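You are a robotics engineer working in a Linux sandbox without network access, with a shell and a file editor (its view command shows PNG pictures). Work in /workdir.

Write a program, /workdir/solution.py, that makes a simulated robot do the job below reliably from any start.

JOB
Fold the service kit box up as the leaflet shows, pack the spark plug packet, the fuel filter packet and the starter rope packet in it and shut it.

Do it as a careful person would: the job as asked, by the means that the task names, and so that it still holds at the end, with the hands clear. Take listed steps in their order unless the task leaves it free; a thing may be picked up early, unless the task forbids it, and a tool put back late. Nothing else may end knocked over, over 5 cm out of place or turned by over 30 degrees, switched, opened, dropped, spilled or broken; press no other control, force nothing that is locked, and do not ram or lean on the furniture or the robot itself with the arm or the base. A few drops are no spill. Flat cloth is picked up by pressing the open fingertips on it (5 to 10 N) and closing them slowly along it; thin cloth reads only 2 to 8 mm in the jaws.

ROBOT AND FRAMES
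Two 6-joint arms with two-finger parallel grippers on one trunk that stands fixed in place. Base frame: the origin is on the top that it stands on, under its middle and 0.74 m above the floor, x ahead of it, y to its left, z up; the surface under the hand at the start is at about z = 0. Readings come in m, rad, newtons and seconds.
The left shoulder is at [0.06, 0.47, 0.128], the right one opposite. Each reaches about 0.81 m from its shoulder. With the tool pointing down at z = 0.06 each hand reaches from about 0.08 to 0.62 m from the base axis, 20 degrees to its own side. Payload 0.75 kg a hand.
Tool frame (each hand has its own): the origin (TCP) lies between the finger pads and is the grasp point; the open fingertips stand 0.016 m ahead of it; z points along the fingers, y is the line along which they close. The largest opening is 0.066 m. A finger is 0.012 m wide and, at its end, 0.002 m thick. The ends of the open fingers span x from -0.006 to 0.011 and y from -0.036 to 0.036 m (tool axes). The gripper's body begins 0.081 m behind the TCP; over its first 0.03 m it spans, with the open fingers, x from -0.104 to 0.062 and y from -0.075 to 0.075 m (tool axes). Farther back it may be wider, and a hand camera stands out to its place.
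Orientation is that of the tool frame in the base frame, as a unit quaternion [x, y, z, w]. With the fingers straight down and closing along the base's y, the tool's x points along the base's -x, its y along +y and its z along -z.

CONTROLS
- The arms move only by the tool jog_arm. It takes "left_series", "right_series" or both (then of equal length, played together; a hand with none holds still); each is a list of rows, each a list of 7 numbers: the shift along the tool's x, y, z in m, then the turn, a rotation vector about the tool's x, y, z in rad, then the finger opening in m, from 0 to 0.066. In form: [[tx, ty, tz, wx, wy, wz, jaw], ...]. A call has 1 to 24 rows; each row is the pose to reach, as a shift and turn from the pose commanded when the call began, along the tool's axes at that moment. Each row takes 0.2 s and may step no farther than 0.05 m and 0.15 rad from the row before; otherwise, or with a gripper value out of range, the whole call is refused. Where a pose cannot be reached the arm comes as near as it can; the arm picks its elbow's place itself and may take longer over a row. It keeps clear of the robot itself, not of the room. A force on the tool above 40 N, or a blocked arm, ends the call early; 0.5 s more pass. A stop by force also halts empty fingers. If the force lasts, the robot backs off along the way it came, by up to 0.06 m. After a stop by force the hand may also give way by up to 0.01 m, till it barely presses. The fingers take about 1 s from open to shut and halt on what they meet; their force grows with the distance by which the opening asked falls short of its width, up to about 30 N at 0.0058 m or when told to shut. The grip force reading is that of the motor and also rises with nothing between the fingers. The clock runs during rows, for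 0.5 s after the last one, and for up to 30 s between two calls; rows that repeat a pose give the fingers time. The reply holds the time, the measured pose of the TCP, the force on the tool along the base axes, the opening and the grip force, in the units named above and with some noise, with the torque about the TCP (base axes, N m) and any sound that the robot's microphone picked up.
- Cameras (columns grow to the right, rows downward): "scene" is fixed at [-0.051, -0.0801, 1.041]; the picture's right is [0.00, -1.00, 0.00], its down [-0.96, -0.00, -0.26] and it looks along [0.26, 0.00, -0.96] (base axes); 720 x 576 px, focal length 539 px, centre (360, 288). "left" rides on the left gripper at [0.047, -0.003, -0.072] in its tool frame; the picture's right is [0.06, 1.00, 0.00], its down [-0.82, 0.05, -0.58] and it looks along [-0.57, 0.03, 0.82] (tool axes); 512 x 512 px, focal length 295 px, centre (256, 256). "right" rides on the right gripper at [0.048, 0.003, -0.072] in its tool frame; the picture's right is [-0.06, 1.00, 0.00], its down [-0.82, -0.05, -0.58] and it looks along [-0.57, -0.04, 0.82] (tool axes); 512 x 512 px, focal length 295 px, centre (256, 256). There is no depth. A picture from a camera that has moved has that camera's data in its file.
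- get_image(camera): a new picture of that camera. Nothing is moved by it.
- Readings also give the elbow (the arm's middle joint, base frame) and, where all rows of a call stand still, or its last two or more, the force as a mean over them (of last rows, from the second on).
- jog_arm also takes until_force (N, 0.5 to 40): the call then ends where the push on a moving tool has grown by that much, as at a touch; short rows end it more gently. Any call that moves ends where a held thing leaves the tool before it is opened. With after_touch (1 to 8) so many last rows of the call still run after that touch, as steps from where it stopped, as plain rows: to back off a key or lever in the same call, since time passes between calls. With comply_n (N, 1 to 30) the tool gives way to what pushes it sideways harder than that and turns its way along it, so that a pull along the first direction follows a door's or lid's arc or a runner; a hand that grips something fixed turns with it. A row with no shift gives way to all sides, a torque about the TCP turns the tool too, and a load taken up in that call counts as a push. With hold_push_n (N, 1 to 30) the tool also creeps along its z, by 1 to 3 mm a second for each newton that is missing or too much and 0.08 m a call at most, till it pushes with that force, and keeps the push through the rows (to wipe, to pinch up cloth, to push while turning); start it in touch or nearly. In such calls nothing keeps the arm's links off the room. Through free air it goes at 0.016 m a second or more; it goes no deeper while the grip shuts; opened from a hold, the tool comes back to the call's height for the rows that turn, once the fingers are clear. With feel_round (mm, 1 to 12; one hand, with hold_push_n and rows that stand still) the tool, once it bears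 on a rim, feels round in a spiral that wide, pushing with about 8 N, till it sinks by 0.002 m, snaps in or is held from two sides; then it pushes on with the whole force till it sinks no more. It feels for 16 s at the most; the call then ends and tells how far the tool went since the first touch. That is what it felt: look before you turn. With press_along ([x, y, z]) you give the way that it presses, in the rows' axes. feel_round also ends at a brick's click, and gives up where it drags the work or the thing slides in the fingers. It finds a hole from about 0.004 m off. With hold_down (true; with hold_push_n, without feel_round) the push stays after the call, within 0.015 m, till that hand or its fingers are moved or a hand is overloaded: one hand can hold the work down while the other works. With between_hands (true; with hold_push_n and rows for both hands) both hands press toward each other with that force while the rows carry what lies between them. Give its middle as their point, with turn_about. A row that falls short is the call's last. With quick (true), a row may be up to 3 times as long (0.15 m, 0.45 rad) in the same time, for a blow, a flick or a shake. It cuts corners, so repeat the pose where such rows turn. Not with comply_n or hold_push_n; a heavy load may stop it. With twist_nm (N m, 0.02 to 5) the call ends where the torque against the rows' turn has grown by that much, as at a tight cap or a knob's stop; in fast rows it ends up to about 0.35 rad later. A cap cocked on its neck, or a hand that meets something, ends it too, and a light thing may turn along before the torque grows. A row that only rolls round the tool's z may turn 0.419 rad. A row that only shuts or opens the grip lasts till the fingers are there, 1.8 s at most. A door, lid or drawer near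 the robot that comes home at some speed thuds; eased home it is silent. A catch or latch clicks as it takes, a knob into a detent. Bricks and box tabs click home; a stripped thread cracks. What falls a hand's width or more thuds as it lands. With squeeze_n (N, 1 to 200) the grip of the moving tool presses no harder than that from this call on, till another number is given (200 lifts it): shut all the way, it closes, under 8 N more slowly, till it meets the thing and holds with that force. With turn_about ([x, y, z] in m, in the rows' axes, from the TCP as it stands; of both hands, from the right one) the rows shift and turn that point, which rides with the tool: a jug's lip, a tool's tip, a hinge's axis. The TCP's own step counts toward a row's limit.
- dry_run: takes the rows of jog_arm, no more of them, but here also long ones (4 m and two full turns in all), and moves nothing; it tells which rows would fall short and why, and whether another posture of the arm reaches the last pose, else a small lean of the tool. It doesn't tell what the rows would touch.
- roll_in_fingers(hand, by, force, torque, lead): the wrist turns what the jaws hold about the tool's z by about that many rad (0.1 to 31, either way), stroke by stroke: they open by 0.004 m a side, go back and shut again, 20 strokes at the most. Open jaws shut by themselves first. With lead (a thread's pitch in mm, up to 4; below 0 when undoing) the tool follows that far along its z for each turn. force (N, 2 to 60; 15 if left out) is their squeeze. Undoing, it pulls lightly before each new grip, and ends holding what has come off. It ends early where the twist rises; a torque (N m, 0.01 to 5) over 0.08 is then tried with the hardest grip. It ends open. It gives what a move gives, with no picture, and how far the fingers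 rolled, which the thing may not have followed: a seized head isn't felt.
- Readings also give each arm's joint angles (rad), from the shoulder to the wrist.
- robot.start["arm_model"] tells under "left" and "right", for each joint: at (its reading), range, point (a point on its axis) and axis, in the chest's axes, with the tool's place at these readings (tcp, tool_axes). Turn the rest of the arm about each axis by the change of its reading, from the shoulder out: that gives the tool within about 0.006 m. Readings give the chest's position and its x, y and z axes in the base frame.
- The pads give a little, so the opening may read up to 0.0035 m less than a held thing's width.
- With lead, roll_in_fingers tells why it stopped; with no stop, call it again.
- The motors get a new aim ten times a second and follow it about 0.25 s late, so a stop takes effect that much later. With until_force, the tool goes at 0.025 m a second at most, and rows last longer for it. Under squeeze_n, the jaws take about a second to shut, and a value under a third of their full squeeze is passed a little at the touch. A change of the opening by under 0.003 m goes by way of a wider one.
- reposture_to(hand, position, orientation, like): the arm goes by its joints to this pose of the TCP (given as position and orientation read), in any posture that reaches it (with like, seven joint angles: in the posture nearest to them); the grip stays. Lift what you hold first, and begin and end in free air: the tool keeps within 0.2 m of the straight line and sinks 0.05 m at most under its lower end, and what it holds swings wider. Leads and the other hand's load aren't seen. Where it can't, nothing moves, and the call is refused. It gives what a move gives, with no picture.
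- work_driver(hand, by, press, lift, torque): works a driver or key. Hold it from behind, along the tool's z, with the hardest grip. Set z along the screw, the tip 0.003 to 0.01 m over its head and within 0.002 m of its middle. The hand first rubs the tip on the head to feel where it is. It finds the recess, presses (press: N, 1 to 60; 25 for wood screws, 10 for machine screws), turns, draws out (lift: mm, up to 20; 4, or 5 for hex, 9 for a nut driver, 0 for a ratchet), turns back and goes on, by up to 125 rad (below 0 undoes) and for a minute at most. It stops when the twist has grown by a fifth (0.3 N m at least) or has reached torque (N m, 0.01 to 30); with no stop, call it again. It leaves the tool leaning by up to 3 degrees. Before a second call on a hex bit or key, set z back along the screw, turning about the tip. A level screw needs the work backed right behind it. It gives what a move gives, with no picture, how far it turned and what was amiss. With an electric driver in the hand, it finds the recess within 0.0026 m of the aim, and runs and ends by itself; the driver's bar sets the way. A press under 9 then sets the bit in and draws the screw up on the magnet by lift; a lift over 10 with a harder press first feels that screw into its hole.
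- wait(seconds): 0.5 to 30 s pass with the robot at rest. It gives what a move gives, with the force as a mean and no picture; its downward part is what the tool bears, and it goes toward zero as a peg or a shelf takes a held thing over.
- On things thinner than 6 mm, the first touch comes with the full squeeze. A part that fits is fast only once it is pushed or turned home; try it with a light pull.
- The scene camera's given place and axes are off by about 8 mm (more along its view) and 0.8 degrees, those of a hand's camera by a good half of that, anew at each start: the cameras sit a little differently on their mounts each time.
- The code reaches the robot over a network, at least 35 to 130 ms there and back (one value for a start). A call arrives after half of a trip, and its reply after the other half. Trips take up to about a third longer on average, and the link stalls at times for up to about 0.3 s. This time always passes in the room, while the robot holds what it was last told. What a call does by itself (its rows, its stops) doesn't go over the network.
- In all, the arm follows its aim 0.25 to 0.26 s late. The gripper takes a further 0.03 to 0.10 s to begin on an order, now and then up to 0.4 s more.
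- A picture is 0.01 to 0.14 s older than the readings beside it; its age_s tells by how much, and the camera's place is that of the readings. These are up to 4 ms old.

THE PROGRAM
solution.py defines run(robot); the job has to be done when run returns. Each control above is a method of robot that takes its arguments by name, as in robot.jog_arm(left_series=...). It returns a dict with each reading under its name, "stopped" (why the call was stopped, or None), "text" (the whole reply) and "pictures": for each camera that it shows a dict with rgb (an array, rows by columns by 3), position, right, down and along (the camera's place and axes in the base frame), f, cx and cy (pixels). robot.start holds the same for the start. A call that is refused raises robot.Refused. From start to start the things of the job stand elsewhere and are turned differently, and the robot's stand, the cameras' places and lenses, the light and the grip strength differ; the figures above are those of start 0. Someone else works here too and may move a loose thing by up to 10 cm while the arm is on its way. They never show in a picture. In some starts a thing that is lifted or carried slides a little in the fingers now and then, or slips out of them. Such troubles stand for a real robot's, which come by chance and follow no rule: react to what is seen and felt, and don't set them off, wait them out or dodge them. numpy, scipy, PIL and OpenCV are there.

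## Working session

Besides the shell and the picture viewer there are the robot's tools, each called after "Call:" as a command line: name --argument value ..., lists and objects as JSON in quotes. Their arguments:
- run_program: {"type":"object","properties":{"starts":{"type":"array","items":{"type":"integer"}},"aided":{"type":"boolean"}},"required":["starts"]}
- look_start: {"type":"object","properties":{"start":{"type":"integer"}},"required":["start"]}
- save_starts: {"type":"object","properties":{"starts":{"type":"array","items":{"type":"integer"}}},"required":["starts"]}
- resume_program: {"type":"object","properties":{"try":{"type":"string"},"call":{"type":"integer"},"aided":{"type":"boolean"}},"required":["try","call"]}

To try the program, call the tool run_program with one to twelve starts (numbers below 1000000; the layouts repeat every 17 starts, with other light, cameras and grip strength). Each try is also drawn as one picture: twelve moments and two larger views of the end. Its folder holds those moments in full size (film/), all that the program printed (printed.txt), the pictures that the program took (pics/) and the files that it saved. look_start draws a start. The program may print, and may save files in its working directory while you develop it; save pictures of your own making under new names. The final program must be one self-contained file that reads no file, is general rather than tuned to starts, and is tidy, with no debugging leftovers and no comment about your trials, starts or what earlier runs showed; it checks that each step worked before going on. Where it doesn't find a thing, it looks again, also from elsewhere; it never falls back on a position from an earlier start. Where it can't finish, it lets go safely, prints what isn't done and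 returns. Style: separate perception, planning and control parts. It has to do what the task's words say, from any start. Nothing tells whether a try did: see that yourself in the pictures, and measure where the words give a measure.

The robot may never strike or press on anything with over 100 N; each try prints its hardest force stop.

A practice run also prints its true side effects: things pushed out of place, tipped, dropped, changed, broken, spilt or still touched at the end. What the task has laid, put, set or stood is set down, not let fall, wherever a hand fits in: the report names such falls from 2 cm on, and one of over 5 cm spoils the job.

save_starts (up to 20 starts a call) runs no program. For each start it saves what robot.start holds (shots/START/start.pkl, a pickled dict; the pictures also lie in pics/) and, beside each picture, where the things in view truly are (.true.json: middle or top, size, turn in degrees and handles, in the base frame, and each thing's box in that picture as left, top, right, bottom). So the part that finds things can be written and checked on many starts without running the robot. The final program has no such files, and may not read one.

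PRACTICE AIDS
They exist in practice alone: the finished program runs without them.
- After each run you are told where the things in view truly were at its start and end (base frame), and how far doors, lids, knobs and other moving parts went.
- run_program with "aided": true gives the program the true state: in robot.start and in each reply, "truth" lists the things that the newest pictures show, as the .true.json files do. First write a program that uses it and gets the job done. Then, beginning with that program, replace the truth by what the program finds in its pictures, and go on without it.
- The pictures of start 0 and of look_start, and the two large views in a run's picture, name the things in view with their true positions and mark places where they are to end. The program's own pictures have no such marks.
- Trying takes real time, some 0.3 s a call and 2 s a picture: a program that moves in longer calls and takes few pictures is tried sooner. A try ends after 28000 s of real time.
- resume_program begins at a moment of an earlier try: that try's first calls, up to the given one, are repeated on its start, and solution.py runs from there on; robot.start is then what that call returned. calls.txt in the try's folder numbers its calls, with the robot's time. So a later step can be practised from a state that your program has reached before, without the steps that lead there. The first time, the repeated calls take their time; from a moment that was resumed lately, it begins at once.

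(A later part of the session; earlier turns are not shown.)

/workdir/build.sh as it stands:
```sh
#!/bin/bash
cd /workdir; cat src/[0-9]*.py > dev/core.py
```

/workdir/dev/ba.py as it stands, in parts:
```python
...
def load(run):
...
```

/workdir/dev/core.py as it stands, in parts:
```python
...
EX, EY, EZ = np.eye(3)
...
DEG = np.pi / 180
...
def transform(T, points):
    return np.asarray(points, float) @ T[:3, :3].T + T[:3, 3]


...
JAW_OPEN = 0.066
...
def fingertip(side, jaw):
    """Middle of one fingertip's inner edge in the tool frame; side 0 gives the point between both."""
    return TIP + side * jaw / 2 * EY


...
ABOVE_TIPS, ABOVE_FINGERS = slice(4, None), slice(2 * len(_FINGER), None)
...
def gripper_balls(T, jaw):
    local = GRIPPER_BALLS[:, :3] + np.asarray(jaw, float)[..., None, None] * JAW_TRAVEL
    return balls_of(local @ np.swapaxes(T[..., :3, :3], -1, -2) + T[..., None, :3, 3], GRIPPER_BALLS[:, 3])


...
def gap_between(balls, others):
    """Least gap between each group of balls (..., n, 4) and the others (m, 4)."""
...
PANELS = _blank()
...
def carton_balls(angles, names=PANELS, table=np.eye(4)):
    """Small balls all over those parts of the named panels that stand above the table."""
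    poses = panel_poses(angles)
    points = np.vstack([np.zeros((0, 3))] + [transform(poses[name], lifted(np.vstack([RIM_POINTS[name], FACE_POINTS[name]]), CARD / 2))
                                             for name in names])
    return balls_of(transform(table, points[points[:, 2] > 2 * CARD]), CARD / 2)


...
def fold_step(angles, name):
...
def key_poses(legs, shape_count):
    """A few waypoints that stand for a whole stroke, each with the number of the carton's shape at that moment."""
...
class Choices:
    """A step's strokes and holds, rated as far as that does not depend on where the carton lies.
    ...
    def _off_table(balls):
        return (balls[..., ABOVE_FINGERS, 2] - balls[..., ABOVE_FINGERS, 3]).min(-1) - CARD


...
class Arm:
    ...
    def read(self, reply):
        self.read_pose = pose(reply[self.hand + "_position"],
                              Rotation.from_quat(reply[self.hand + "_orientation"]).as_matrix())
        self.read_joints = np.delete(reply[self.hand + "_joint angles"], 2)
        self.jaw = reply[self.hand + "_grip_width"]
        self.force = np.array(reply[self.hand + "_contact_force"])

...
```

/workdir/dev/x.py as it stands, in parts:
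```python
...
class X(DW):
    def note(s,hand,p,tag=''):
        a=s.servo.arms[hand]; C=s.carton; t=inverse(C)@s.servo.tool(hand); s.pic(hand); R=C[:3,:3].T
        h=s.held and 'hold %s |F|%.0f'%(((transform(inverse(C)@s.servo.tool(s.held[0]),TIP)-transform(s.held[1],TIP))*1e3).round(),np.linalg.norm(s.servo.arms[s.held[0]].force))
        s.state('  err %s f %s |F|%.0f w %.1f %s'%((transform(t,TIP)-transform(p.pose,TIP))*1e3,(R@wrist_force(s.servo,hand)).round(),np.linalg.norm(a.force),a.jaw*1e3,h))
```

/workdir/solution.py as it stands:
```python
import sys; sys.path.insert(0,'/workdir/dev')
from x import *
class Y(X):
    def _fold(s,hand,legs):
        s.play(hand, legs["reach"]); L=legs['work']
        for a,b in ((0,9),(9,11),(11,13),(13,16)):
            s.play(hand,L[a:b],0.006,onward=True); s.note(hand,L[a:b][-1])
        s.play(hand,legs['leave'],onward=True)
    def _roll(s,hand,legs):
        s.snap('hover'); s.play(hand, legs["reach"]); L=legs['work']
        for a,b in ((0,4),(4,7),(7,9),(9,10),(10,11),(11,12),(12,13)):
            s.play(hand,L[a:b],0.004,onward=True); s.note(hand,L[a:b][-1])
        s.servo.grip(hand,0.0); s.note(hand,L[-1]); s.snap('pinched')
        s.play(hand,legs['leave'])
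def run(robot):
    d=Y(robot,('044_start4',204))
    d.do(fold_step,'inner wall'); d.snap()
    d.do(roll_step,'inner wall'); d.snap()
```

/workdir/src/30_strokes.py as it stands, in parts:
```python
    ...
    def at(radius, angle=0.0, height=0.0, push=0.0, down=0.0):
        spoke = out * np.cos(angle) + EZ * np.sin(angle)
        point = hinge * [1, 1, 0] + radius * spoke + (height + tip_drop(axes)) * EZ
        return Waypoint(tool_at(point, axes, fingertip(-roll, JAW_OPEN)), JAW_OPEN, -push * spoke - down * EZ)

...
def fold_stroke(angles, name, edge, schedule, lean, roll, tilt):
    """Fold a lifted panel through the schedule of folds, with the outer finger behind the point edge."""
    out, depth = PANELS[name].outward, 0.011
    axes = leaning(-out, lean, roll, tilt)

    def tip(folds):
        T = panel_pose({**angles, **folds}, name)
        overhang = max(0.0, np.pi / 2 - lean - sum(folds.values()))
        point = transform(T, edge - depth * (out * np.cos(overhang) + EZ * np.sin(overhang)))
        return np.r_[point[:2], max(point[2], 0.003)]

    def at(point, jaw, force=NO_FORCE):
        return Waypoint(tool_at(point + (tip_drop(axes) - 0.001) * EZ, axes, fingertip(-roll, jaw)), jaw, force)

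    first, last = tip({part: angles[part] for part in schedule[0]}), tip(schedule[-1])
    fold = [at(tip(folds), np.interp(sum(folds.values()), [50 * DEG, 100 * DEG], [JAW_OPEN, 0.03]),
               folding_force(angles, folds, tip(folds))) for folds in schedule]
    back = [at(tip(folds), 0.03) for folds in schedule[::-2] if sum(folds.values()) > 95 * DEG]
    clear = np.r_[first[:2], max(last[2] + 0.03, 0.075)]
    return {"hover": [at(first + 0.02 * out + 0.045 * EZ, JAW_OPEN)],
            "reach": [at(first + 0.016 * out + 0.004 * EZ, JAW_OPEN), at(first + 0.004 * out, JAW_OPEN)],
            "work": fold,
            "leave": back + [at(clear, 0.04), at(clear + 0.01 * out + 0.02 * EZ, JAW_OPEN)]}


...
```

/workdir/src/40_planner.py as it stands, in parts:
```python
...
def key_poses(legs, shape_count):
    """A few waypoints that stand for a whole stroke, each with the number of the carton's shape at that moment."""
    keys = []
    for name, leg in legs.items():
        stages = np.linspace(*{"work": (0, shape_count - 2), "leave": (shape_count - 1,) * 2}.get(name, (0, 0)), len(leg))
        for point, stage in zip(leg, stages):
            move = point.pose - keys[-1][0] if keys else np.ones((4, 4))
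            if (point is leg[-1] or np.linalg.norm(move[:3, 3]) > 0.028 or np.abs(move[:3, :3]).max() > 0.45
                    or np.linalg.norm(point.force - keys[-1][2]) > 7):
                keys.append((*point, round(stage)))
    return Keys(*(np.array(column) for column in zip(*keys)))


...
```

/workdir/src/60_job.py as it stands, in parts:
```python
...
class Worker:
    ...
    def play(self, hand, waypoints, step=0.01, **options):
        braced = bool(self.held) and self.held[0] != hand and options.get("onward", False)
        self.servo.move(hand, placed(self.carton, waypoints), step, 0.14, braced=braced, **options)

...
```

```bash
cd /workdir && cat src/50_servo.py src/60_job.py
```

```text
# ======================================================================================
# Control: the arms
# ======================================================================================


class Trouble(Exception):
    """A step did not work."""


class Arm:
    """One arm's latest readings, its last command, and a learnt model of how it trails commands."""

    def __init__(self, hand):
        self.hand = hand
        self.command, self.jaw_command = None, JAW_OPEN
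        self.exact = False              # whether the command is known, not guessed
        self.heading = np.zeros(6)
        self.aim = None                 # the last waypoint that was asked for
        # per joint: lag by friction (rad) and sag per unit of gravity torque (rad per N m)
        self.trail = np.array([[2.4, 0], [17.5, -3.6], [7, -1.9], [2, -20], [3, -16], [4, 0]]) / 1000
        self.trail_spread = np.array([np.diag([a, b]) ** 2.0 for a, b in
                                      np.array([[1, 0], [3, 0.5], [2, 0.5], [1, 8], [1, 6], [1.5, 0]]) / 1000])

    def read(self, reply):
        self.read_pose = pose(reply[self.hand + "_position"],
                              Rotation.from_quat(reply[self.hand + "_orientation"]).as_matrix())
        self.read_joints = np.delete(reply[self.hand + "_joint angles"], 2)
        self.jaw = reply[self.hand + "_grip_width"]
        self.force = np.array(reply[self.hand + "_contact_force"])

    def lead(self, joints, heading):
        """How far the command must lie beyond joints for the arm to get there."""
        return self.trail[:, 0] * heading + self.trail[:, 1] * gravity_torque(self.hand, joints)

    def learn(self, moving):
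        """Refine the trailing model from where the joints that were moving have come to rest."""
        lag = solve_joints(self.hand, self.command) - self.read_joints
        for j, terms in enumerate(np.column_stack([self.heading, gravity_torque(self.hand, self.read_joints)])):
            if moving[j]:
                gain = self.trail_spread[j] @ terms / (terms @ self.trail_spread[j] @ terms + 0.002 ** 2)
                self.trail[j] += gain * np.clip(lag[j] - terms @ self.trail[j], -0.006, 0.006)
                self.trail_spread[j] -= np.outer(gain, terms @ self.trail_spread[j])


class Servo:
    """Moves the true tool poses along given paths, allowing for joint offsets, friction and sag."""

    ROWS = 24
    SAFE_READING = 34       # N; the robot stops at 40

    def __init__(self, robot, estimator):
        self.robot, self.estimator = robot, estimator
        self.arms = {hand: Arm(hand) for hand in HANDS}
        self.heard = []
        self._read(robot.start)
        for hand in HANDS:
            self.guess_command(hand)

    def _read(self, reply):
        self.reply = reply
        for arm in self.arms.values():
            arm.read(reply)

    def guess_command(self, hand, heading=np.zeros(6)):
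        arm = self.arms[hand]
        arm.command, arm.exact = forward(hand, arm.read_joints + arm.lead(arm.read_joints, heading)), False

    def joints(self, hand):
        return solve_joints(hand, self.tool(hand))

    def tool(self, hand):
        arm = self.arms[hand]
        return self.estimator.corrected(hand, arm.read_joints, arm.read_pose)

    def view(self, camera, picture=None):
        picture = picture or self.robot.get_image(camera=camera)["pictures"][camera]
        if camera == "scene":
            return View(camera, picture)
        arm = self.arms[camera]
        return View(camera, picture, arm.read_joints, arm.read_pose, arm.jaw)

    def wait(self, seconds):
        self._read(self.robot.wait(seconds=seconds))

    def reposture(self, hand, joints):
        """Go by the joints to a posture; this also makes the commanded pose known exactly."""
        arm = self.arms[hand]
        target = joints - self.estimator.offsets(hand)
        arm.heading = np.sign(target - arm.read_joints)
        target = target + arm.lead(target, arm.heading)
        T = forward(hand, target)
        self._read(self.robot.reposture_to(hand=hand, position=T[:3, 3].tolist(), like=np.insert(target, 2, 0).tolist(),
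                                           orientation=Rotation.from_matrix(T[:3, :3]).as_quat().tolist()))
        arm.command, arm.exact = T, True

    def _targets(self, hand, path, onward):
        """Commanded poses, jaw openings and joint headings that make the arm pass through path."""
        arm, offsets, rows = self.arms[hand], self.estimator.offsets(hand), []
        before = anchor = solve_joints(hand, arm.aim.pose) - offsets if onward else arm.read_joints
        heading = arm.heading
        for joints, jaw, force in path:
            yielding, joints = joint_yield(hand, joints, force), joints - offsets
            change = joints - anchor
            moving = np.abs(change) > 0.0012
            heading, anchor = np.where(moving, np.sign(change), heading), np.where(moving, joints, anchor)
            if np.abs(joints - before).max() < 1e-5:
                heading = np.where(np.abs(yielding) > 0.002, np.sign(yielding), heading)
            if force.any():
                shares = np.linspace(1, 0.3, 15)
                readings = np.linalg.norm(np.outer(shares, force) + friction_force(hand, joints, heading), axis=1)
                yielding = yielding * shares[np.argmin(np.maximum(readings, self.SAFE_READING))]
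            rows.append((forward(hand, joints + arm.lead(joints, heading) + yielding), jaw, heading, np.abs(change) > 0.004))
            before = joints
        return rows

    def _play(self, targets, options):
        """Send the targets, cut into rows of allowed length, in as few calls as may be."""
        commands, rows = {hand: self.arms[hand].command for hand in targets}, []
        for k in range(max(map(len, targets.values()))):
            due = {hand: path[min(k, len(path) - 1)] for hand, path in targets.items()}
            steps = np.array([pose_step(commands[hand], due[hand][0]) for hand in due])
            parts = int((np.linalg.norm(steps.reshape(-1, 2, 3), axis=2) / [0.048, 0.145]).max()) + 1
            rows += [{hand: (blend(commands[hand], target[0], (i + 1) / parts), *target[1:3]) for hand, target in due.items()}
                     for i in range(parts)]
            commands = {hand: target[0] for hand, target in due.items()}
        for first in range(0, len(rows), self.ROWS):
            batch = rows[first:first + self.ROWS]
            self._read(self.robot.jog_arm(**options, **{
                hand + "_series": [[*pose_step(self.arms[hand].command, row[hand][0]).tolist(), float(row[hand][1])] for row in batch]
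                for hand in targets}))
            for hand, row in batch[-1].items():
                self.arms[hand].command, self.arms[hand].jaw_command, self.arms[hand].heading = row
            if self.reply["stopped"] or any("out of reach" in key for key in self.reply):
                for hand in targets:
                    self.guess_command(hand)
                raise Trouble("the arm stopped: %s" % (self.reply["stopped"] or "a pose was out of reach"))

    def follow(self, paths, free=False, onward=False, **options):
        """Play {hand: [(true joint angles, jaw, force to exert), ...]}, one entry a row; free says that nothing is touched."""
        targets = {hand: self._targets(hand, path, onward) for hand, path in paths.items()}
        for hand, path in paths.items():
            self.arms[hand].aim = Waypoint(forward(hand, path[-1][0]), *path[-1][1:])
        self._play(targets, options)
        if free:
            for hand, rows in targets.items():
                if self.arms[hand].exact:
                    self.arms[hand].learn(rows[-1][3])

    def straight(self, hand, waypoints, step=0.02, turn=0.1, start=None):
        """Rows along straight tool moves through waypoints."""
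        last, path = start or Waypoint(self.tool(hand), self.arms[hand].jaw_command), []
        for point in waypoints:
            point = Waypoint(*point)
            point = point._replace(jaw=last.jaw if point.jaw is None else point.jaw)
            move = pose_step(last.pose, point.pose)
            n = max(1, int(np.ceil(max(np.linalg.norm(move[:3]) / step, np.linalg.norm(move[3:]) / turn,
                                       abs(point.jaw - last.jaw) / 0.012, np.linalg.norm(point.force - last.force) / 6))))
            path += [(solve_joints(hand, blend(last.pose, point.pose, t)), last.jaw + t * (point.jaw - last.jaw),
                      last.force + t * (point.force - last.force)) for t in np.arange(1, n + 1) / n]
            last = point
        return path

    def move(self, hand, waypoints, step=0.02, turn=0.1, free=False, onward=False, braced=False, **options):
        """onward goes on from the last waypoint, not from where the tool is; braced has the other hand, which is
        pressing down, push against this one's sideways forces."""
        paths = {hand: self.straight(hand, waypoints, step, turn, self.arms[hand].aim if onward else None)}
        if braced:
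            T, jaw, _ = self.arms[OTHER[hand]].aim
            paths[OTHER[hand]] = [(solve_joints(OTHER[hand], T), jaw, bracing(force)) for _, _, force in paths[hand]]
        self.follow(paths, free, onward, **options)

    def settle(self, hand, T, within=0.0012):
        """Correct what is left of the error at T, in free air."""
        for _ in range(3):
            if np.linalg.norm(self.tool(hand)[:3, 3] - T[:3, 3]) < within:
                return
            self.move(hand, [(T, None)])

    def grip(self, hand, jaw, **options):
        arm = self.arms[hand]
        self._play({hand: [(arm.command, jaw, arm.heading)] * 2}, options)


# ======================================================================================
# Control: the job
# ======================================================================================


class Worker:
    """Moves the hands about the room and does single steps on the carton."""

    def __init__(self, robot):
        self.estimator, self.room = Estimator(), Room()
        self.servo, self.planner = Servo(robot, self.estimator), Planner(self.room, self.estimator)
        self.angles = dict(FLAT)
        self.held = None            # the hand that presses the carton down, and its pose on the carton

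    @property
    def carton(self):
        return self.estimator.carton

    # ---- free moves ----

    def obstacles(self, hand):
        other = OTHER[hand]
        return np.vstack([carton_balls(self.angles, table=self.carton), self.room.packet_balls(self.room.packets),
                          arm_balls(other, self.servo.joints(other), self.servo.arms[other].jaw)])

    def go(self, hand, point, may_park=True):
        """Take a hand through free air to a waypoint; the other hand makes room if it has to."""
        arm, goal, other = self.servo.arms[hand], solve_joints(hand, point.pose), OTHER[hand]
        may_park = may_park and not (self.held and self.held[0] == other)
        if may_park and gap_between(arm_balls(hand, goal, JAW_OPEN), arm_balls(other, self.servo.joints(other), JAW_OPEN)) < 0.03:
            self.park(other)
        rows = self.planner.transit(hand, self.servo.joints(hand), goal, (arm.jaw, point.jaw), self.obstacles(hand))
        if rows is None and may_park:
            self.park(other)
            rows = self.planner.transit(hand, self.servo.joints(hand), goal, (arm.jaw, point.jaw), self.obstacles(hand))
        if rows is None:
            raise Trouble("the %s hand has no free way" % hand)
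        self.servo.follow({hand: [(q, point.jaw, NO_FORCE) for q in rows]}, free=True)

    def park(self, hand):
        if self.held and self.held[0] == hand:
            self.let_go()
        if np.abs(self.servo.tool(hand) - Planner.PARKED[hand]).max() > 0.08:
            self.go(hand, Waypoint(Planner.PARKED[hand], JAW_OPEN), may_park=False)

    def play(self, hand, waypoints, step=0.01, **options):
        braced = bool(self.held) and self.held[0] != hand and options.get("onward", False)
        self.servo.move(hand, placed(self.carton, waypoints), step, 0.14, braced=braced, **options)

    # ---- holding the carton down ----

    def press(self, hand, point):
        """Touch down lightly, then press from the height that was felt; gives the waypoint at that height."""
        self.play(hand, [Waypoint(raised(point.pose, 0.007), point.jaw), Waypoint(point.pose, point.jaw),
                         Waypoint(point.pose, point.jaw, -5 * EZ)], 0.006)
        felt = self.servo.tool(hand)[2, 3] - point.pose[2, 3]
        if felt > 0.008:
            raise Trouble("the %s hand came down on something" % hand)
        point = point._replace(pose=raised(point.pose, felt))
        self.play(hand, [point._replace(force=-5 * EZ), point], onward=True)
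        return point

    def hold(self, hand, T):
        self.go(hand, Waypoint(self.carton @ raised(T, HOVER), 0.045))
        self.look(hand)
        self.play(hand, [Waypoint(raised(T, 0.014), 0.0)], free=True)
        self.press(hand, Waypoint(T, 0.0, bracing(NO_FORCE)))
        self.held = hand, T

    def let_go(self):
        if self.held:
            hand, self.held = self.held[0], None
            here = self.servo.tool(hand)
            self.servo.move(hand, [(here, None), (raised(here, HOVER), None)], 0.012)

    # ---- strokes ----

    def perform(self, step, stance):
        hand, legs = stance.hand, stance.stroke.legs
        if not (self.held and self.held[0] != hand and np.allclose(self.held[1], stance.hold)):
            self.let_go()
            self.park(hand)
            self.hold(OTHER[hand], stance.hold)
        self.go(hand, placed(self.carton, legs["hover"])[0])
        self.look(hand)
        getattr(self, "_" + step.kind)(hand, legs)
        self.angles = dict(step.shapes[-1])

    def _lift(self, hand, legs):
        self.play(hand, legs["hover"] + legs["reach"][:1])
        self.play(hand, legs["reach"][1:], 0.003, onward=True)
        self.note(hand, legs["reach"][-1])
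        self.play(hand, legs["work"], onward=True)
        self.note(hand, legs["work"][-1])
        self.play(hand, legs["leave"], onward=True)

    def _fold(self, hand, legs):
        self.play(hand, legs["reach"])
        self.play(hand, legs["work"], 0.006, onward=True)
        self.note(hand, legs["work"][-1])
        self.play(hand, legs["leave"], onward=True)

    def _ear(self, hand, legs):
        self.play(hand, legs["reach"])
        self.servo.grip(hand, 0.0, squeeze_n=12)
        self.play(hand, legs["work"])
        self.note(hand, legs["work"][-1])
        self.play(hand, legs["back"], onward=True)
        self.play(hand, legs["leave"], squeeze_n=200)

    def _roll(self, hand, legs):
        self.play(hand, legs["reach"])
        self.play(hand, legs["work"], 0.004, onward=True)
        self.servo.grip(hand, 0.0)
        self.note(hand, legs["work"][-1])
        self.play(hand, legs["leave"])

    # ---- sliding the carton ----

    def slide(self, goal):
        """Slide the carton to the planner's place number goal, in legs with a look after each."""
        self.let_go()
        for _ in range(16):
            here = table_place(self.carton)
            route = self.planner.route(self.angles, here, goal)
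            efforts = np.r_[0, np.cumsum(self.planner.effort(np.diff(route, axis=0)))]
            if efforts[-1] < 0.02:
                return
            room = self.planner.carton_clearance(self.angles, route[efforts < 0.2]).min()
            hand, handle, count = self.planner.slide_grip(self.angles, route[efforts < np.interp(room, [0.01, 0.05], [0.11, 0.22])])
            if hand is None:
                raise Trouble("no hand can slide the carton")
            self.park(OTHER[hand])
            self.go(hand, placed(self.carton, [handle.hover])[0])
            self.look(hand)
            self._drag(hand, handle, route[:count] + np.outer(np.linspace(1, 0, count), Planner.moves(here, table_place(self.carton))))
            self.look(hand)

    def _drag(self, hand, handle, route):
        grip = handle.grip
        if handle.pinch:
            self.play(hand, [grip])
            self.servo.grip(hand, 0.0)
            carried = Waypoint(raised(grip.pose, 0.002), 0.0)
        else:
            carried = self.press(hand, grip)
        self.servo.move(hand, [placed(T, [carried])[0] for T in table_pose(*route.T)], 0.014, 0.1, onward=True)
        self.estimator.place_carton(table_place(self.servo.tool(hand) @ inverse(grip.pose)), 0.008, 0.05)
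        self.play(hand, [Waypoint(grip.pose, grip.jaw), handle.hover], 0.012)
```

```bash
cd /workdir && cat src/20_perception.py; cat dev/x.py dev/w.py dev/h.py dev/lg.py dev/mont.py; cat /tmp/t.py
```

```text
# ======================================================================================
# Perception
# ======================================================================================


class View:
    """One picture with its camera's data as given, and the colour maps drawn from it."""

    def __init__(self, camera, picture, joints=None, tool=None, jaw=None):
        self.camera, self.joints, self.tool, self.jaw = camera, joints, tool, jaw
        axes = np.column_stack([picture["right"], picture["down"], picture["along"]])
        self.given = pose(picture["position"], Rotation.from_matrix(axes).as_matrix())
        self.f, self.centre = picture["f"], np.array([picture["cx"], picture["cy"]]) - 0.5
        self.rgb = np.ascontiguousarray(picture["rgb"])
        self.size = np.array(self.rgb.shape[1::-1])
        r, g, b = np.moveaxis(self.rgb.astype(np.float32), 2, 0)
        self.tan = (r + g) / 2 - 0.75 * b          # high on card, lower on wood, near zero on the robot
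        dark = ((self.rgb.max(2) < 110) & (r - b < 0.12 * r + 8)).astype(np.uint8)
        dark = cv2.morphologyEx(dark, cv2.MORPH_OPEN, np.ones((7, 7), np.uint8))
        self.robot = cv2.dilate(dark, np.ones((9, 9), np.uint8))

    def project(self, eye, points):
        """Pixels of points seen from the camera pose eye; points behind it land far outside."""
        p = (points - eye[:3, 3]) @ eye[:3, :3]
        return np.where(p[..., 2:] > 0.01, self.f * p[..., :2] / np.maximum(p[..., 2:], 0.01) + self.centre, -1e4)

    def on_plane(self, eye, pixels, z):
        rays = lifted((np.asarray(pixels, float) - self.centre) / self.f, 1.0) @ eye[:3, :3].T
        return eye[:3, 3] + rays * (z - eye[2, 3]) / np.minimum(rays[..., 2:], -1e-3)

    def shows(self, pixels, border=3):
        return ((pixels > border) & (pixels < self.size - 1 - border)).all(-1)

    def pose_jacobian(self, eye, points):
        """Change of each pixel with a small shift and turn of the camera along its own axes."""
        x, y, z = ((points - eye[:3, 3]) @ eye[:3, :3]).T
        x, y, o = x / z, y / z, np.zeros_like(z)
        return self.f * np.stack([np.stack([-1 / z, o, x / z, x * y, -1 - x * x, y], -1),
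                                  np.stack([o, -1 / z, y / z, 1 + y * y, -x * y, -x], -1)], 1)


def sample(image, pixels, outside=0.0):
    flat = np.asarray(pixels, np.float32).reshape(-1, 2)
    padded = np.resize(flat, (-(-max(len(flat), 1) // 512), 512, 2))
    values = cv2.remap(image, padded[..., 0], padded[..., 1], cv2.INTER_LINEAR, borderValue=outside)
    return values.reshape((-1,) + image.shape[2:])[:len(flat)].reshape(np.shape(pixels)[:-1] + image.shape[2:])


def nudge(step):
    return pose(step[:3], rotation(step[3:]))


def pose_step(A, B):
    D = inverse(A) @ B
    return np.r_[D[:3, 3], rotation_vector(D[:3, :3])]


def edge_normals(view, eye, points, tangents, outward):
    """Pixels of edge points, and the picture direction across each edge that leads off its face."""
    pixels = view.project(eye, points)
    along = unit(view.project(eye, points + 1e-4 * tangents) - pixels)
    across = np.stack([along[:, 1], -along[:, 0]], -1)
    off_face = view.project(eye, points + 1e-4 * outward) - pixels
    return pixels, across * np.sign((across * off_face).sum(1, keepdims=True))


def find_steps(image, hidden, pixels, normals, reach):
    """Distance along each normal to the clearest fall in image, and how clear that fall is."""
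    offsets = np.arange(-reach - 2, reach + 2.01, 0.5)
    line = pixels[:, None] + offsets[:, None] * normals[:, None]
    v = sample(image, line)
    fall = (v[:, :-4] + v[:, 1:-3] - v[:, 3:-1] - v[:, 4:]) / 2 / np.maximum(v[:, :-4], 60)
    fall[sample(hidden, line, 1)[:, 2:-2] > 0] = 0
    offsets = offsets[2:-2]
    best = np.clip(np.argmax(fall * np.exp(-0.5 * (offsets / reach) ** 2), 1), 1, len(offsets) - 2)
    a, b, c = (fall[np.arange(len(best)), best + k] for k in (-1, 0, 1))
    return offsets[best] + 0.5 * np.clip((a - c) / (2 * np.minimum(a - 2 * b + c, -1e-6)), -1, 1), b


def hidden_by_card(eye, points, poses, skip=()):
    """Which points (carton frame) have a panel between them and the camera."""
    hidden = np.zeros(len(points), bool)
    for name, T in poses.items():
        if name in skip:
            continue
        back = inverse(T)
        a, b = transform(back, eye[:3, 3]) - CARD / 2 * EZ, transform(back, points) - CARD / 2 * EZ
        through = (a[2] * b[:, 2] < 0) & (np.abs(b[:, 2]) > 0.7 * CARD)
        if through.any():
            hits = a + (b[through] - a) * (a[2] / (a[2] - b[through, 2:]))
            hidden[through] |= inside_outline(PANELS[name].outline, hits[:, :2])
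    return hidden


def visible_edges(view, eye, angles, names):
    """Points, tangents and outward directions of the cut edges of these panels that the camera sees."""
    poses, found = panel_poses(angles), [np.zeros((0, 9))]
    for name in names:
        if name not in CUT_EDGES:
            continue
        T, (flat, tangents) = poses[name], CUT_EDGES[name]
        local_eye = transform(inverse(T), eye[:3, 3])
        points = lifted(flat, CARD if local_eye[2] > CARD / 2 else 0.0)
        steep = np.abs(unit(local_eye - points)[:, 2]) > 0.15
        tangents = lifted(tangents, 0.0)
        found.append(np.hstack([transform(T, points), tangents @ T[:3, :3].T, np.cross(tangents, EZ) @ T[:3, :3].T])[steep])
    edges = np.vstack(found)
    edges = edges[view.shows(view.project(eye, edges[:, :3]))]
    edges = edges[~hidden_by_card(eye, edges[:, :3], poses)]
    return edges[:, :3], edges[:, 3:6], edges[:, 6:]


EdgeFit = namedtuple("EdgeFit", "eye information matched share")


def fit_edges(view, start, prior, covariance, edges_from, reaches, image=None, hidden=None):
    """Camera pose that lays model edges on the picture's edges, held near prior by covariance."""
    image = view.tan if image is None else image
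    hidden = view.robot if hidden is None else hidden
    eye, stiffness = start, np.linalg.inv(covariance)
    for reach in reaches:
        points, tangents, outward = edges_from(eye)
        if len(points) < 12:
            return None
        pixels, normals = edge_normals(view, eye, points, tangents, outward)
        shift, clearness = find_steps(image, hidden, pixels, normals, reach)
        in_view = max(1, (sample(hidden, pixels, 1) == 0).sum())
        keep = clearness > 0.13
        points, normals, target = points[keep], normals[keep], (pixels + shift[:, None] * normals)[keep]
        if len(points) < 12:
            return None
        scale = max(0.5, reach / 5)
        for _ in range(4):
            miss = ((target - view.project(eye, points)) * normals).sum(1)
            J = np.einsum("ni,nij->nj", normals, view.pose_jacobian(eye, points))
            weight = 0.15 / (scale ** 2 + miss ** 2)
            information = J.T @ (J * weight[:, None])
            eye = eye @ nudge(np.linalg.solve(information + stiffness,
                                              J.T @ (weight * miss) + stiffness @ pose_step(eye, prior)))
    matched = int((np.abs(miss) < 1.0).sum())
    return EdgeFit(eye, information, matched, matched / in_view)


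def fit_edges_widely(view, prior, covariance, edges_from, **maps):
    """fit_edges from starts spread over the prior's uncertainty; the best match is returned."""
    points = edges_from(prior)[0]
    if len(points) < 12:
        return None
    J = view.pose_jacobian(prior, points).reshape(-1, 6)
    root = np.linalg.cholesky(covariance)
    _, spread, ways = np.linalg.svd(J @ root / np.sqrt(len(points)), full_matrices=False)
    widest = float(np.clip(2 * spread[0], 5, 40))
    reaches = [widest * k for k in (1, 0.7, 0.5, 0.3, 0.2) if widest * k > 4] + [4, 3]
    starts = [prior] + [prior @ nudge(root @ way * k) for k in (1.3, -1.3, 2.6, -2.6)
                        for way, pixels in zip(ways[:3], spread) if pixels * abs(k) > 5]
    best = None
    for start in starts:
        fit = fit_edges(view, start, prior, covariance, edges_from, reaches, **maps)
        if fit and (best is None or fit.matched * fit.share > best.matched * best.share):
            best = fit
        if best and best.share > 0.7 and best.matched > 100:
            break
    return best


def _finger_edges():
    found = []
    for s in (-1, 1):
        for a, b, outward in (((8.5, 33, 15.5), (-1.5, 33, 15.5), (0, -1, 0)), ((-2, 33, 13), (-6.8, 33, -14), (0, -1, 0)),
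                              ((8.7, 35, 14.3), (13.2, 43.6, -8.3), (1, 0, 0))):
            points, tangents = along_segments([np.array([a, b]) * [1e-3, s * 1e-3, 1e-3]], 0.001)
            found.append((points, tangents, np.tile(np.multiply(outward, [1, s, 1]), (len(points), 1))))
    return tuple(np.vstack(part) for part in zip(*found))


FINGER_EDGES = _finger_edges()


class Estimator:
    """Kalman filter over the arms' joint offsets, the cameras' mounting errors and the carton's place."""

    OFFSETS = {"left": slice(0, 6), "right": slice(12, 18)}
    MOUNT = {"left": slice(6, 12), "right": slice(18, 24), "scene": slice(24, 30)}
    CARTON = slice(30, 33)
    PICTURE_NOISE = np.diag(np.r_[[0.0005] * 3, [0.002] * 3] ** 2)

    def __init__(self):
        arm = [0.015, 0.012, 0.012, 0.04, 0.04, 0.04, 0.004, 0.004, 0.006, 0.007, 0.007, 0.007]
        self.state = np.zeros(33)
        self.covariance = np.diag(np.array(arm + arm + [0.008, 0.008, 0.016, 0.012, 0.012, 0.012, 1, 1, 1]) ** 2)

    @property
    def carton(self):
        return table_pose(*self.state[self.CARTON])

    def offsets(self, hand):
        return self.state[self.OFFSETS[hand]]

    def corrected(self, hand, joints, read_pose, state=None):
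        """True pose of something on the hand whose pose is read as read_pose."""
        offsets = (self.state if state is None else state)[self.OFFSETS[hand]]
        return forward(hand, joints + offsets) @ inverse(forward(hand, joints)) @ read_pose

    def eye(self, view, state=None):
        """True pose of the view's camera in the base frame."""
        state = self.state if state is None else state
        eye = view.given @ nudge(state[self.MOUNT[view.camera]])
        return eye if view.camera == "scene" else self.corrected(view.camera, view.joints, eye, state)

    def carton_eye(self, view, state=None):
        state = self.state if state is None else state
        return inverse(table_pose(*state[self.CARTON])) @ self.eye(view, state)

    def place_carton(self, place, shift, turn):
        """Take a new guess at the carton's place, that uncertain and unrelated to all else."""
        self.state[self.CARTON] = place
        self.covariance[self.CARTON, :] = self.covariance[:, self.CARTON] = 0
        self.loosen_carton(shift, turn)

    def loosen_carton(self, shift, turn):
        self.covariance[self.CARTON, self.CARTON] += np.diag([shift ** 2, shift ** 2, turn ** 2])

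    def _linearised(self, predict, state):
        eye = predict(state)
        return eye, np.stack([pose_step(eye, predict(state + 1e-5 * e)) for e in np.eye(len(state))], 1) / 1e-5

    def _fuse(self, predict, edges_from, view, least_matched, least_share, **maps):
        eye, H = self._linearised(predict, self.state)
        spread = H @ self.covariance @ H.T + self.PICTURE_NOISE
        fit = fit_edges_widely(view, eye, spread * 4, edges_from, **maps)
        if fit is None or fit.matched < least_matched or fit.share < least_share:
            return None
        noise = np.linalg.inv(fit.information + np.eye(6)) + self.PICTURE_NOISE
        state = self.state
        for _ in range(2):
            eye, H = self._linearised(predict, state)
            surprise = pose_step(eye, fit.eye) + H @ (state - self.state)
            weight = np.linalg.inv(H @ self.covariance @ H.T + noise)
            gain = self.covariance @ H.T @ weight
            state = self.state + gain @ surprise
        if surprise @ weight @ surprise > 45:
            return None
        self.state, self.covariance = state, self.covariance - gain @ H @ self.covariance
        self.covariance = (self.covariance + self.covariance.T) / 2
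        return fit

    def observe_carton(self, view, angles, names):
        """Learn from the edges of the named panels; gives the fit, or None if they were not found."""
        return self._fuse(lambda state: self.carton_eye(view, state),
                          lambda eye: visible_edges(view, eye, angles, names), view, 45, 0.45)

    def observe_fingers(self, view):
        """Learn a hand camera's mounting from the outline of the open fingertips."""
        mount = inverse(view.tool) @ view.given
        return self._fuse(lambda state: mount @ nudge(state[self.MOUNT[view.camera]]), lambda eye: FINGER_EDGES,
                          view, 90, 0.75, image=np.float32(150) - np.minimum(view.tan, 100), hidden=0 * view.robot)


from w import *
def wrist_force(S,hand):
    a=S.arms[hand]; q=a.read_joints
    tau=(solve_joints(hand,a.command)-q-a.trail[:,1]*gravity_torque(hand,q))*JOINT_STIFFNESS
    J=np.stack([joint_yield(hand,q,e)*JOINT_STIFFNESS for e in np.eye(3)],1); w=1/(a.trail[:,0]*JOINT_STIFFNESS+.1)
    return np.linalg.lstsq(J*w[:,None],tau*w,rcond=None)[0]
class X(DW):
    def note(s,hand,p,tag=''):
        a=s.servo.arms[hand]; C=s.carton; t=inverse(C)@s.servo.tool(hand); s.pic(hand); R=C[:3,:3].T
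        h=s.held and 'hold %s |F|%.0f'%(((transform(inverse(C)@s.servo.tool(s.held[0]),TIP)-transform(s.held[1],TIP))*1e3).round(),np.linalg.norm(s.servo.arms[s.held[0]].force))
        s.state('  err %s f %s |F|%.0f w %.1f %s'%((transform(t,TIP)-transform(p.pose,TIP))*1e3,(R@wrist_force(s.servo,hand)).round(),np.linalg.norm(a.force),a.jaw*1e3,h))
# dev wrapper round Worker: truth-aided look, notes, snapshots
from h import *
import json
pl=lambda t:np.array([*t['centre'][:2],t['yaw']*DEG])
class DW(Worker):
    def __init__(s,robot,snap=None,save=True):
        st=pickle.load(open('/workdir/runs/%s/snap%d.pkl'%snap,'rb')) if snap else None
        s.r=Proxy(robot,st['n'] if st else 0); Worker.__init__(s,s.r); s.save=save
        if st:
            s.estimator.__dict__.update(st['E']); s.angles=st['ang']; s.r.truth=st['truth']; s.held=st.get('held'); s.room.__dict__.update(st.get('room',{}))
            for h in HANDS: s.servo.arms[h].__dict__.update(st['arms'][h],exact=st['arms'][h].get('exact',True))
        T=s.r.truth
        if s.room.leaflet is None:
            s.room.leaflet=pl(T['box leaflet']); s.room.trinkets=[t['centre'][:2] for k,t in T.items() if 'spray' in k]
            s.room.packets={k:pl(T[k+' packet']) for k in PACKETS if k+' packet' in T}
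    def snap(s,tag=''):
        pickle.dump(dict(n=s.r.n,E=s.estimator.__dict__,ang=s.angles,held=s.held,room=s.room.__dict__,truth=s.r.truth,arms={h:s.servo.arms[h].__dict__ for h in HANDS}),open('snap%d.pkl'%s.r.n,'wb')); print('SNAP',s.r.n,tag)
    def tang(s):
        a=dict(s.angles)
        for k,t in s.r.truth.items():
            if 'now' in t and t['n']==s.r.n: a[k.replace('lid wing','wing').replace('lid flap','flap')]=t['now']*DEG
        return a
    def state(s,tag=''):
        b=s.r.truth['service kit box']
        print(s.r.n,tag,'box',b['centre'],b['yaw'],b['tilt'],' '.join('%s=%.0f'%(SHORT(k),t['now']) for k,t in s.r.truth.items() if 'now' in t and abs(t['now'])>1 and t['n']==s.r.n))
    def pic(s,cam):
        v=s.servo.view(cam)
        if s.save: pickle.dump(dict(v={k:x for k,x in v.__dict__.items() if k not in('tan','robot')},E=s.estimator.__dict__,ang=s.tang(),believed=dict(s.angles),truth=s.r.truth),open('v%03d_%s.pkl'%(s.r.n,cam),'wb'))
        return v
    def look(s,hand,quiet=True):
        v=s.pic(hand); s.angles=s.tang(); E=s.estimator; E.loosen_carton(.003,.024)
        f=E.observe_carton(v,s.angles,PANELS)
        if f is None: E.place_carton(pl(s.r.truth['service kit box']),.003,.02); f=E.observe_carton(v,s.angles,PANELS); print('   refit',f and f[2:])
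        if not quiet: s.state('look')
    def note(s,hand,p,tag=''):
        a=s.servo.arms[hand]; C=s.carton; t=inverse(C)@s.servo.tool(hand); s.pic(hand)
        s.state('  err %s F %s w %.1f'%((transform(t,TIP)-transform(p.pose,TIP))*1e3,(C[:3,:3].T@a.force).round(),a.jaw*1e3))
    def do(s,mk,name,later=()):
        for k in range(3):
            ch=Choices(mk(s.angles,name)); st=s.planner.stance(ch,s.carton,s.held)
            if st.score>.4: break
            g=s.planner.best_place(s.angles,table_place(s.carton),[[[ch]]]+list(later)); print('slide to',s.planner.places[g]*[1e3,1e3,1/DEG]); s.slide(g); s.state('slid')
        print('==',ch.step.kind,name,st.hand,'score %.2f cost %.2f'%(st.score,st.stroke.cost),'hold',None if st.hold is None else (transform(st.hold,TIP)[:2]*1e3,(st.hold[:3,2]*100).round()))
        s.perform(ch.step,st); s.look(st.hand,False)
# dev harness: proxy that logs, keeps truth, and snapshots state for resume
import sys,pickle,os,time,glob
from core import *
np.set_printoptions(precision=1,suppress=True,linewidth=220)
class Proxy:
    def __init__(s,r,n=0):
        s._r=r; s.start=r.start; s.Refused=r.Refused; s.n=n; s.truth={}; s.log=open('log.pkl','ab'); s.take(r.start)
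    def take(s,r):
        for t in r.get('truth') or []: s.truth[t['name'].replace('service kit box ','')]=dict(t,n=s.n)
    def __getattr__(s,name):
        def f(**k):
            s.n+=1; r=getattr(s._r,name)(**k); s.take(r)
            for key in r:
                if not key.startswith(('left_','right_','chest')) and 'joints allow' not in key and 'stops so far' not in key and not key.startswith('stopped') and key not in('stopped','text','t','truth','pictures','taken'): print('   [%d]'%s.n,key,r[key])
            if r['stopped']: print('   [%d] STOP'%s.n,r['stopped'])
            pickle.dump((s.n,name,k,{a:b for a,b in r.items() if a not in('pictures','text')}),s.log); s.log.flush()
            if name=='get_image':
                s.lastpic=(s.n,k['camera'])
                cv2.imwrite('c%03d_%s.png'%s.lastpic,r['pictures'][k['camera']]['rgb'][:,:,::-1])
            return r
        return f
SHORT=lambda k:''.join(w[0] for w in k.split()).upper() if ' ' in k else k
class Dev:
    def __init__(s,robot,snap=None):
        st=pickle.load(open('/workdir/runs/%s/snap%d.pkl'%snap,'rb')) if snap else None
        s.r=Proxy(robot,st['n'] if st else 0); s.E=Estimator(); s.S=Servo(s.r,s.E); s.ang=dict(FLAT); s.x={}
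        if st:
            s.E.__dict__.update(st['E']); s.ang=st['ang']; s.x=st['x']; s.r.truth=st['truth']
            for h in HANDS: s.S.arms[h].__dict__.update(st['arms'][h])
    def snap(s,tag=''):
        pickle.dump(dict(n=s.r.n,E=s.E.__dict__,ang=s.ang,x=s.x,truth=s.r.truth,arms={h:s.S.arms[h].__dict__ for h in HANDS}),open('snap%d.pkl'%s.r.n,'wb')); print('SNAP',s.r.n,tag)
    def tbox(s):
        b=s.r.truth['service kit box']; return [*b['centre'][:2],b['yaw']*DEG]
    def tang(s):
        for k,t in s.r.truth.items():
            if 'now' in t: s.ang[k.replace('lid wing','wing').replace('lid flap','flap')]=t['now']*DEG
    def state(s,tag=''):
        b=s.r.truth['service kit box']
        print(s.r.n,tag,'box',b['centre'],b['yaw'],b['tilt'],' '.join('%s%s=%.0f'%('' if t['n']==s.r.n else '~',SHORT(k),t['now']) for k,t in s.r.truth.items() if 'now' in t and abs(t['now'])>1))
    def see(s,cam,tag='',names=None,loose=.003):
        v=s.S.view(cam); s.tang(); s.E.loosen_carton(loose,loose*8)
        f=s.E.observe_carton(v,s.ang,names or PANELS)
        pickle.dump(dict(v={k:x for k,x in v.__dict__.items() if k not in('tan','robot')},E=s.E.__dict__,ang=dict(s.ang),truth=s.r.truth),open('v%03d_%s.pkl'%(s.r.n,cam),'wb'))
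        s.state('%s fit=%s'%(tag,f and '%d/%.2f'%f[2:])); return v
    def show(s,h,T=None,tag='',side=0):
        a=s.S.arms[h]; t=s.S.tool(h); tip=transform(inverse(s.E.carton)@t,fingertip(side,a.jaw))
        print(s.r.n,tag,h[0],'tip',tip*1e3,*(['err',(t-T)[:3,3]*1e3] if T is not None else []),'F',s.E.carton[:3,:3].T@a.force,'w %.1f'%(a.jaw*1e3))
import sys,pickle; sys.path.insert(0,'/workdir/dev')
from core import *
np.set_printoptions(precision=1,suppress=True,linewidth=220)
def logs(run):
    f=open('/workdir/runs/%s/log.pkl'%run,'rb'); L=[]
    while True:
        try: L.append(pickle.load(f))
        except EOFError: return L
if __name__=='__main__':
    run,h=sys.argv[1:3]; a,b=(int(x) for x in sys.argv[3:5]) if len(sys.argv)>3 else (0,9999)
    for n,name,k,r in logs(run):
        if a<=n<=b and h+'_position' in r: print(n,name,len(k.get(h+'_series',[])),'t%.0f'%r['t'],np.array(r[h+'_position'])*1e3,'F',r[h+'_contact_force'],'w%.1f'%(r[h+'_grip_width']*1e3),'g',r[h+'_finger_force'],np.delete(r[h+'_joint angles'],2).round(2).tolist(),r['stopped'] or '')
import sys,cv2,numpy as np,glob,os
# usage: mont.py out cols scale files...
out,cols,sc=sys.argv[1],int(sys.argv[2]),float(sys.argv[3]); ims=[]
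for f in sys.argv[4:]:
    im=cv2.imread(f); im=cv2.resize(im,None,fx=sc*512/im.shape[0],fy=sc*512/im.shape[0],interpolation=cv2.INTER_AREA)
    cv2.putText(im,os.path.basename(f)[:-4],(4,16),0,.5,(0,255,255),1); ims.append(im)
rows=[np.hstack(ims[i:i+cols]) for i in range(0,len(ims),cols)]
w=max(r.shape[1] for r in rows)
cv2.imwrite(out,np.vstack([np.pad(r,((0,0),(0,w-r.shape[1]),(0,0))) for r in rows]))
import sys; sys.path.insert(0,'/workdir/dev')
from h import *
st=pickle.load(open('/workdir/runs/044_start4/snap204.pkl','rb'))
E=Estimator(); E.__dict__.update(st['E']); R=Room(); R.__dict__.update(st['room']); P=Planner(R,E)
for f,n,a in ((fold_step,'inner wall',{}),(roll_step,'inner wall',front_angles(45,50))):
    ch=Choices(f({**st['ang'],**a},n)); print(ch.stroke_ratings, ch.pair_ratings.max(1), len(ch.holds)); s=P.stance(ch,E.carton,st['held']); print(s.score,s.hand)
    for p in ch.step.strokes[0].legs['work'][:0]: print(transform(p.pose,TIP)*1e3,p.jaw*1e3,p.force)
```

```bash
cd /workdir && ./build.sh && cat > /tmp/t2.py <<'E'
import sys; sys.path.insert(0,'/workdir/dev')
from h import *
st=pickle.load(open('/workdir/runs/044_start4/snap204.pkl','rb'))
print({k:round(v/DEG) for k,v in st['ang'].items()})
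step=fold_step(st['ang'],'inner wall')
shapes=[carton_balls(s) for s in step.shapes]; by=carton_balls(step.shapes[0],set(PANELS)-step.touched)
for i in (0,1,3,6,9):
    k=key_poses(step.strokes[i].legs,len(shapes)); path=gripper_balls(k.poses,k.jaws)
    print(i,k.stages)
    print(' table',Choices._off_table(path)*1e3)
    print(' by',gap_between(path[:,ABOVE_TIPS],by)*1e3+4)
    print(' palm',np.array([gap_between(b[ABOVE_FINGERS],shapes[s]) for b,s in zip(path,k.stages)])*1e3)
for p in step.strokes[0].legs['work']: print(transform(p.pose,fingertip(-1,p.jaw))*1e3,transform(p.pose,fingertip(1,p.jaw))*1e3,round(p.jaw*1e3),p.force)
E
python3 /tmp/t2.py
```

```text
{'floor': 0, 'front wall': 0, 'wall top': 6, 'inner wall': 2, 'back wall': 0, 'lid': 0, 'flap': 0, 'left side': 84, 'left front ear': 83, 'left back ear': 84, 'left wing': 0, 'right side': 79, 'right front ear': 83, 'right back ear': 82, 'right wing': 0}
0 [0 0 0 1 1 2 3 4 5 6 6 6 6]
 table [ 99.1  58.1  54.1  92.  115.4 129.9 124.9 110.8  83.3  83.3 118.7 119.2 146.1]
 by [ 93.1  69.5  59.2  70.4  83.4  75.6  65.3  57.3  43.4  43.4  61.5 103.2 123.4]
 palm [110.9  70.2  63.7  45.3  65.2  52.4  48.9  66.8  50.7   0.2  37.2  88.6 106.4]
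1 [0 0 0 1 1 2 3 4 5 6 6 6 6]
 table [ 95.4  54.4  50.4  88.4 111.9 126.6 121.7 107.6  80.1  80.1 115.5 115.9 142.4]
 by [ 84.9  60.5  49.   59.7  74.6  72.4  61.6  53.   34.4  34.4  57.5  97.2 116.6]
 palm [111.1  73.2  64.8  51.7  65.4  56.1  55.   68.7  45.6  -3.2  32.4  91.8 113.8]
3 [0 0 0 1 1 2 3 4 5 6 6 6 6]
 table [ 99.1  58.1  54.1  92.  115.4 129.9 124.9 110.8  83.3  83.3 118.7 119.2 146.1]
 by [ 93.1  69.5  59.2  70.4  83.4  75.6  65.3  57.3  43.4  43.4  61.5 103.2 123.4]
 palm [110.9  70.2  63.7  45.3  65.2  52.4  48.9  66.8  50.7   0.2  37.2  88.6 106.4]
6 [0 0 0 1 2 3 4 4 5 6 6 6 6]
 table [ 81.1  40.1  36.1  75.6 103.2 108.9  97.6  89.7  62.2  62.2  97.6  98.9 128.1]
 by [107.6  83.5  72.5  83.9  84.8  69.3  57.2  52.8  37.4  37.4  57.2 112.2 136.8]
 palm [110.3  71.3  62.6  49.1  58.9  72.   75.5  65.8  43.1  -4.2  25.7  97.3 115.1]
9 [0 0 0 1 2 3 4 4 5 6 6 6 6]
 table [ 81.1  40.1  36.1  75.6 103.2 108.9  97.6  89.7  62.2  62.2  97.6  98.9 128.1]
 by [107.6  83.5  72.5  83.9  84.8  69.3  57.2  52.8  37.4  37.4  57.2 112.2 136.8]
 palm [110.3  71.3  62.6  49.1  58.9  72.   75.5  65.8  42.1  -4.2  25.7  97.3 115.1]
[   0.  -154.7    3.1] [  0.  -98.8  38. ] 66 [0. 0. 0.]
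[   0.  -147.7   25.6] [  0.  -91.8  60.5] 66 [0.  0.9 2.8]
[   0.  -140.5   41. ] [  0.  -84.6  76. ] 66 [0.  1.9 3.4]
[   0.  -130.8   55. ] [  0.  -76.   89.2] 65 [0.  2.5 3. ]
[   0.  -119.4   66.7] [  0.  -70.8  97.1] 57 [0.  3.1 2.5]
[   0.  -107.2   75.7] [  0.  -64.7 102.3] 50 [0.  3.5 1.9]
[  0.  -93.6  82.5] [  0.  -57.2 105.3] 43 [0.  3.7 1.3]
[  0.  -79.1  86.9] [  0.  -48.8 105.8] 36 [0.  3.9 0.6]
[  0.  -64.   88.6] [  0.  -38.6 104.5] 30 [ 0.   4.  -0.1]
[  0.  -48.9  87.7] [  0.  -23.4 103.6] 30 [ 0.   3.9 -0.8]
[  0.  -39.1  83.4] [  0.  -13.7  99.3] 30 [ 0.   4.7 -1.7]
[  0.  -31.6  77.3] [ 0.  -6.1 93.2] 30 [ 0.   5.1 -2.8]
[  0.  -25.5  69.3] [ 0.  -0.1 85.2] 30 [  0.   -0.4 -10.5]
[  0.  -21.6  60.2] [ 0.   3.9 76.1] 30 [ 0.  -0.4 -9.4]
[  0.  -19.9  50.4] [ 0.   5.5 66.3] 30 [ 0.  -0.4 -9. ]
[  0.  -20.5  41.9] [ 0.   5.  57.7] 30 [ 0.  -0.5 -9. ]
```

```bash
cd /workdir && python3 - <<'E'
import re
p='src/30_strokes.py'; s=open(p).read()
s=s.replace('''            "work": fold,
            "leave": back + [at(clear, 0.04), at(clear + 0.01 * out + 0.02 * EZ, JAW_OPEN)]}''','''            "work": fold,
            "back": back,
            "leave": [at(clear, 0.04), at(clear + 0.01 * out + 0.02 * EZ, JAW_OPEN)]}''')
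open(p,'w').write(s)
p='src/40_planner.py'; s=open(p).read()
s=s.replace('''    for name, leg in legs.items():
        stages =''','''    for name, leg in legs.items():
        if name == "back":      # retraces the work
            continue
        stages =''')
open(p,'w').write(s)
p='src/60_job.py'; s=open(p).read()
s=s.replace('''        self.note(hand, legs["work"][-1])
        self.play(hand, legs["leave"], onward=True)

    def _ear''','''        self.note(hand, legs["work"][-1])
        self.play(hand, legs["back"] + legs["leave"], onward=True)

    def _ear''')
open(p,'w').write(s)
s=open('solution.py').read().replace("s.play(hand,legs['leave'],onward=True)","s.play(hand,legs['back']+legs['leave'],onward=True)")
open('solution.py','w').write(s)
E
./build.sh && python3 /tmp/t.py
```

```text
[5.4 4.3 3.7 5.4 3.7 4.4 4.5 3.8 3.2 4.5 2.9 3.8 3.5 2.8 3.7 3.5 2.8 4.2 2.5 1.9 3.4 2.5 1.9 3.4 3.6 4.2 3.2 3.6 3.7 3.2 2.7 3.4 2.2 2.7 3.4 2.2] [1.2 1.4 1.4 1.2 1.4 1.4 1.4 1.6 1.6 1.4 1.6 1.6 1.7 2.2 1.2 1.8 2.2 1.2 2.1 2.4 1.6 2.1 2.4 1.6 1.8 1.2 2.2 1.7 1.2 2.2 2.1 1.6 2.4 2.1 1.6 2.4] 50
0.7340621105465153 right
[ 4.   3.6  1.6  1.2 -0.7  3.9  1.2  3.6 -0.9  1.5  3.7  3.3  1.8 -0.1 -0.7  4.   1.5  4.4 -1.2  3.   4.   4.2  1.7  2.8 -0.8  3.5  1.5  3.3 -0.7  0.1] [0.4 1.7 1.5 2.1 2.1 0.4 1.5 1.7 2.1 2.1 0.7 1.1 2.2 1.6 2.7 1.  0.8 2.1 1.6 2.7 1.  2.1 0.8 2.7 1.6 0.7 2.2 1.1 2.7 1.6] 135
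0.4851028416894941 right
```

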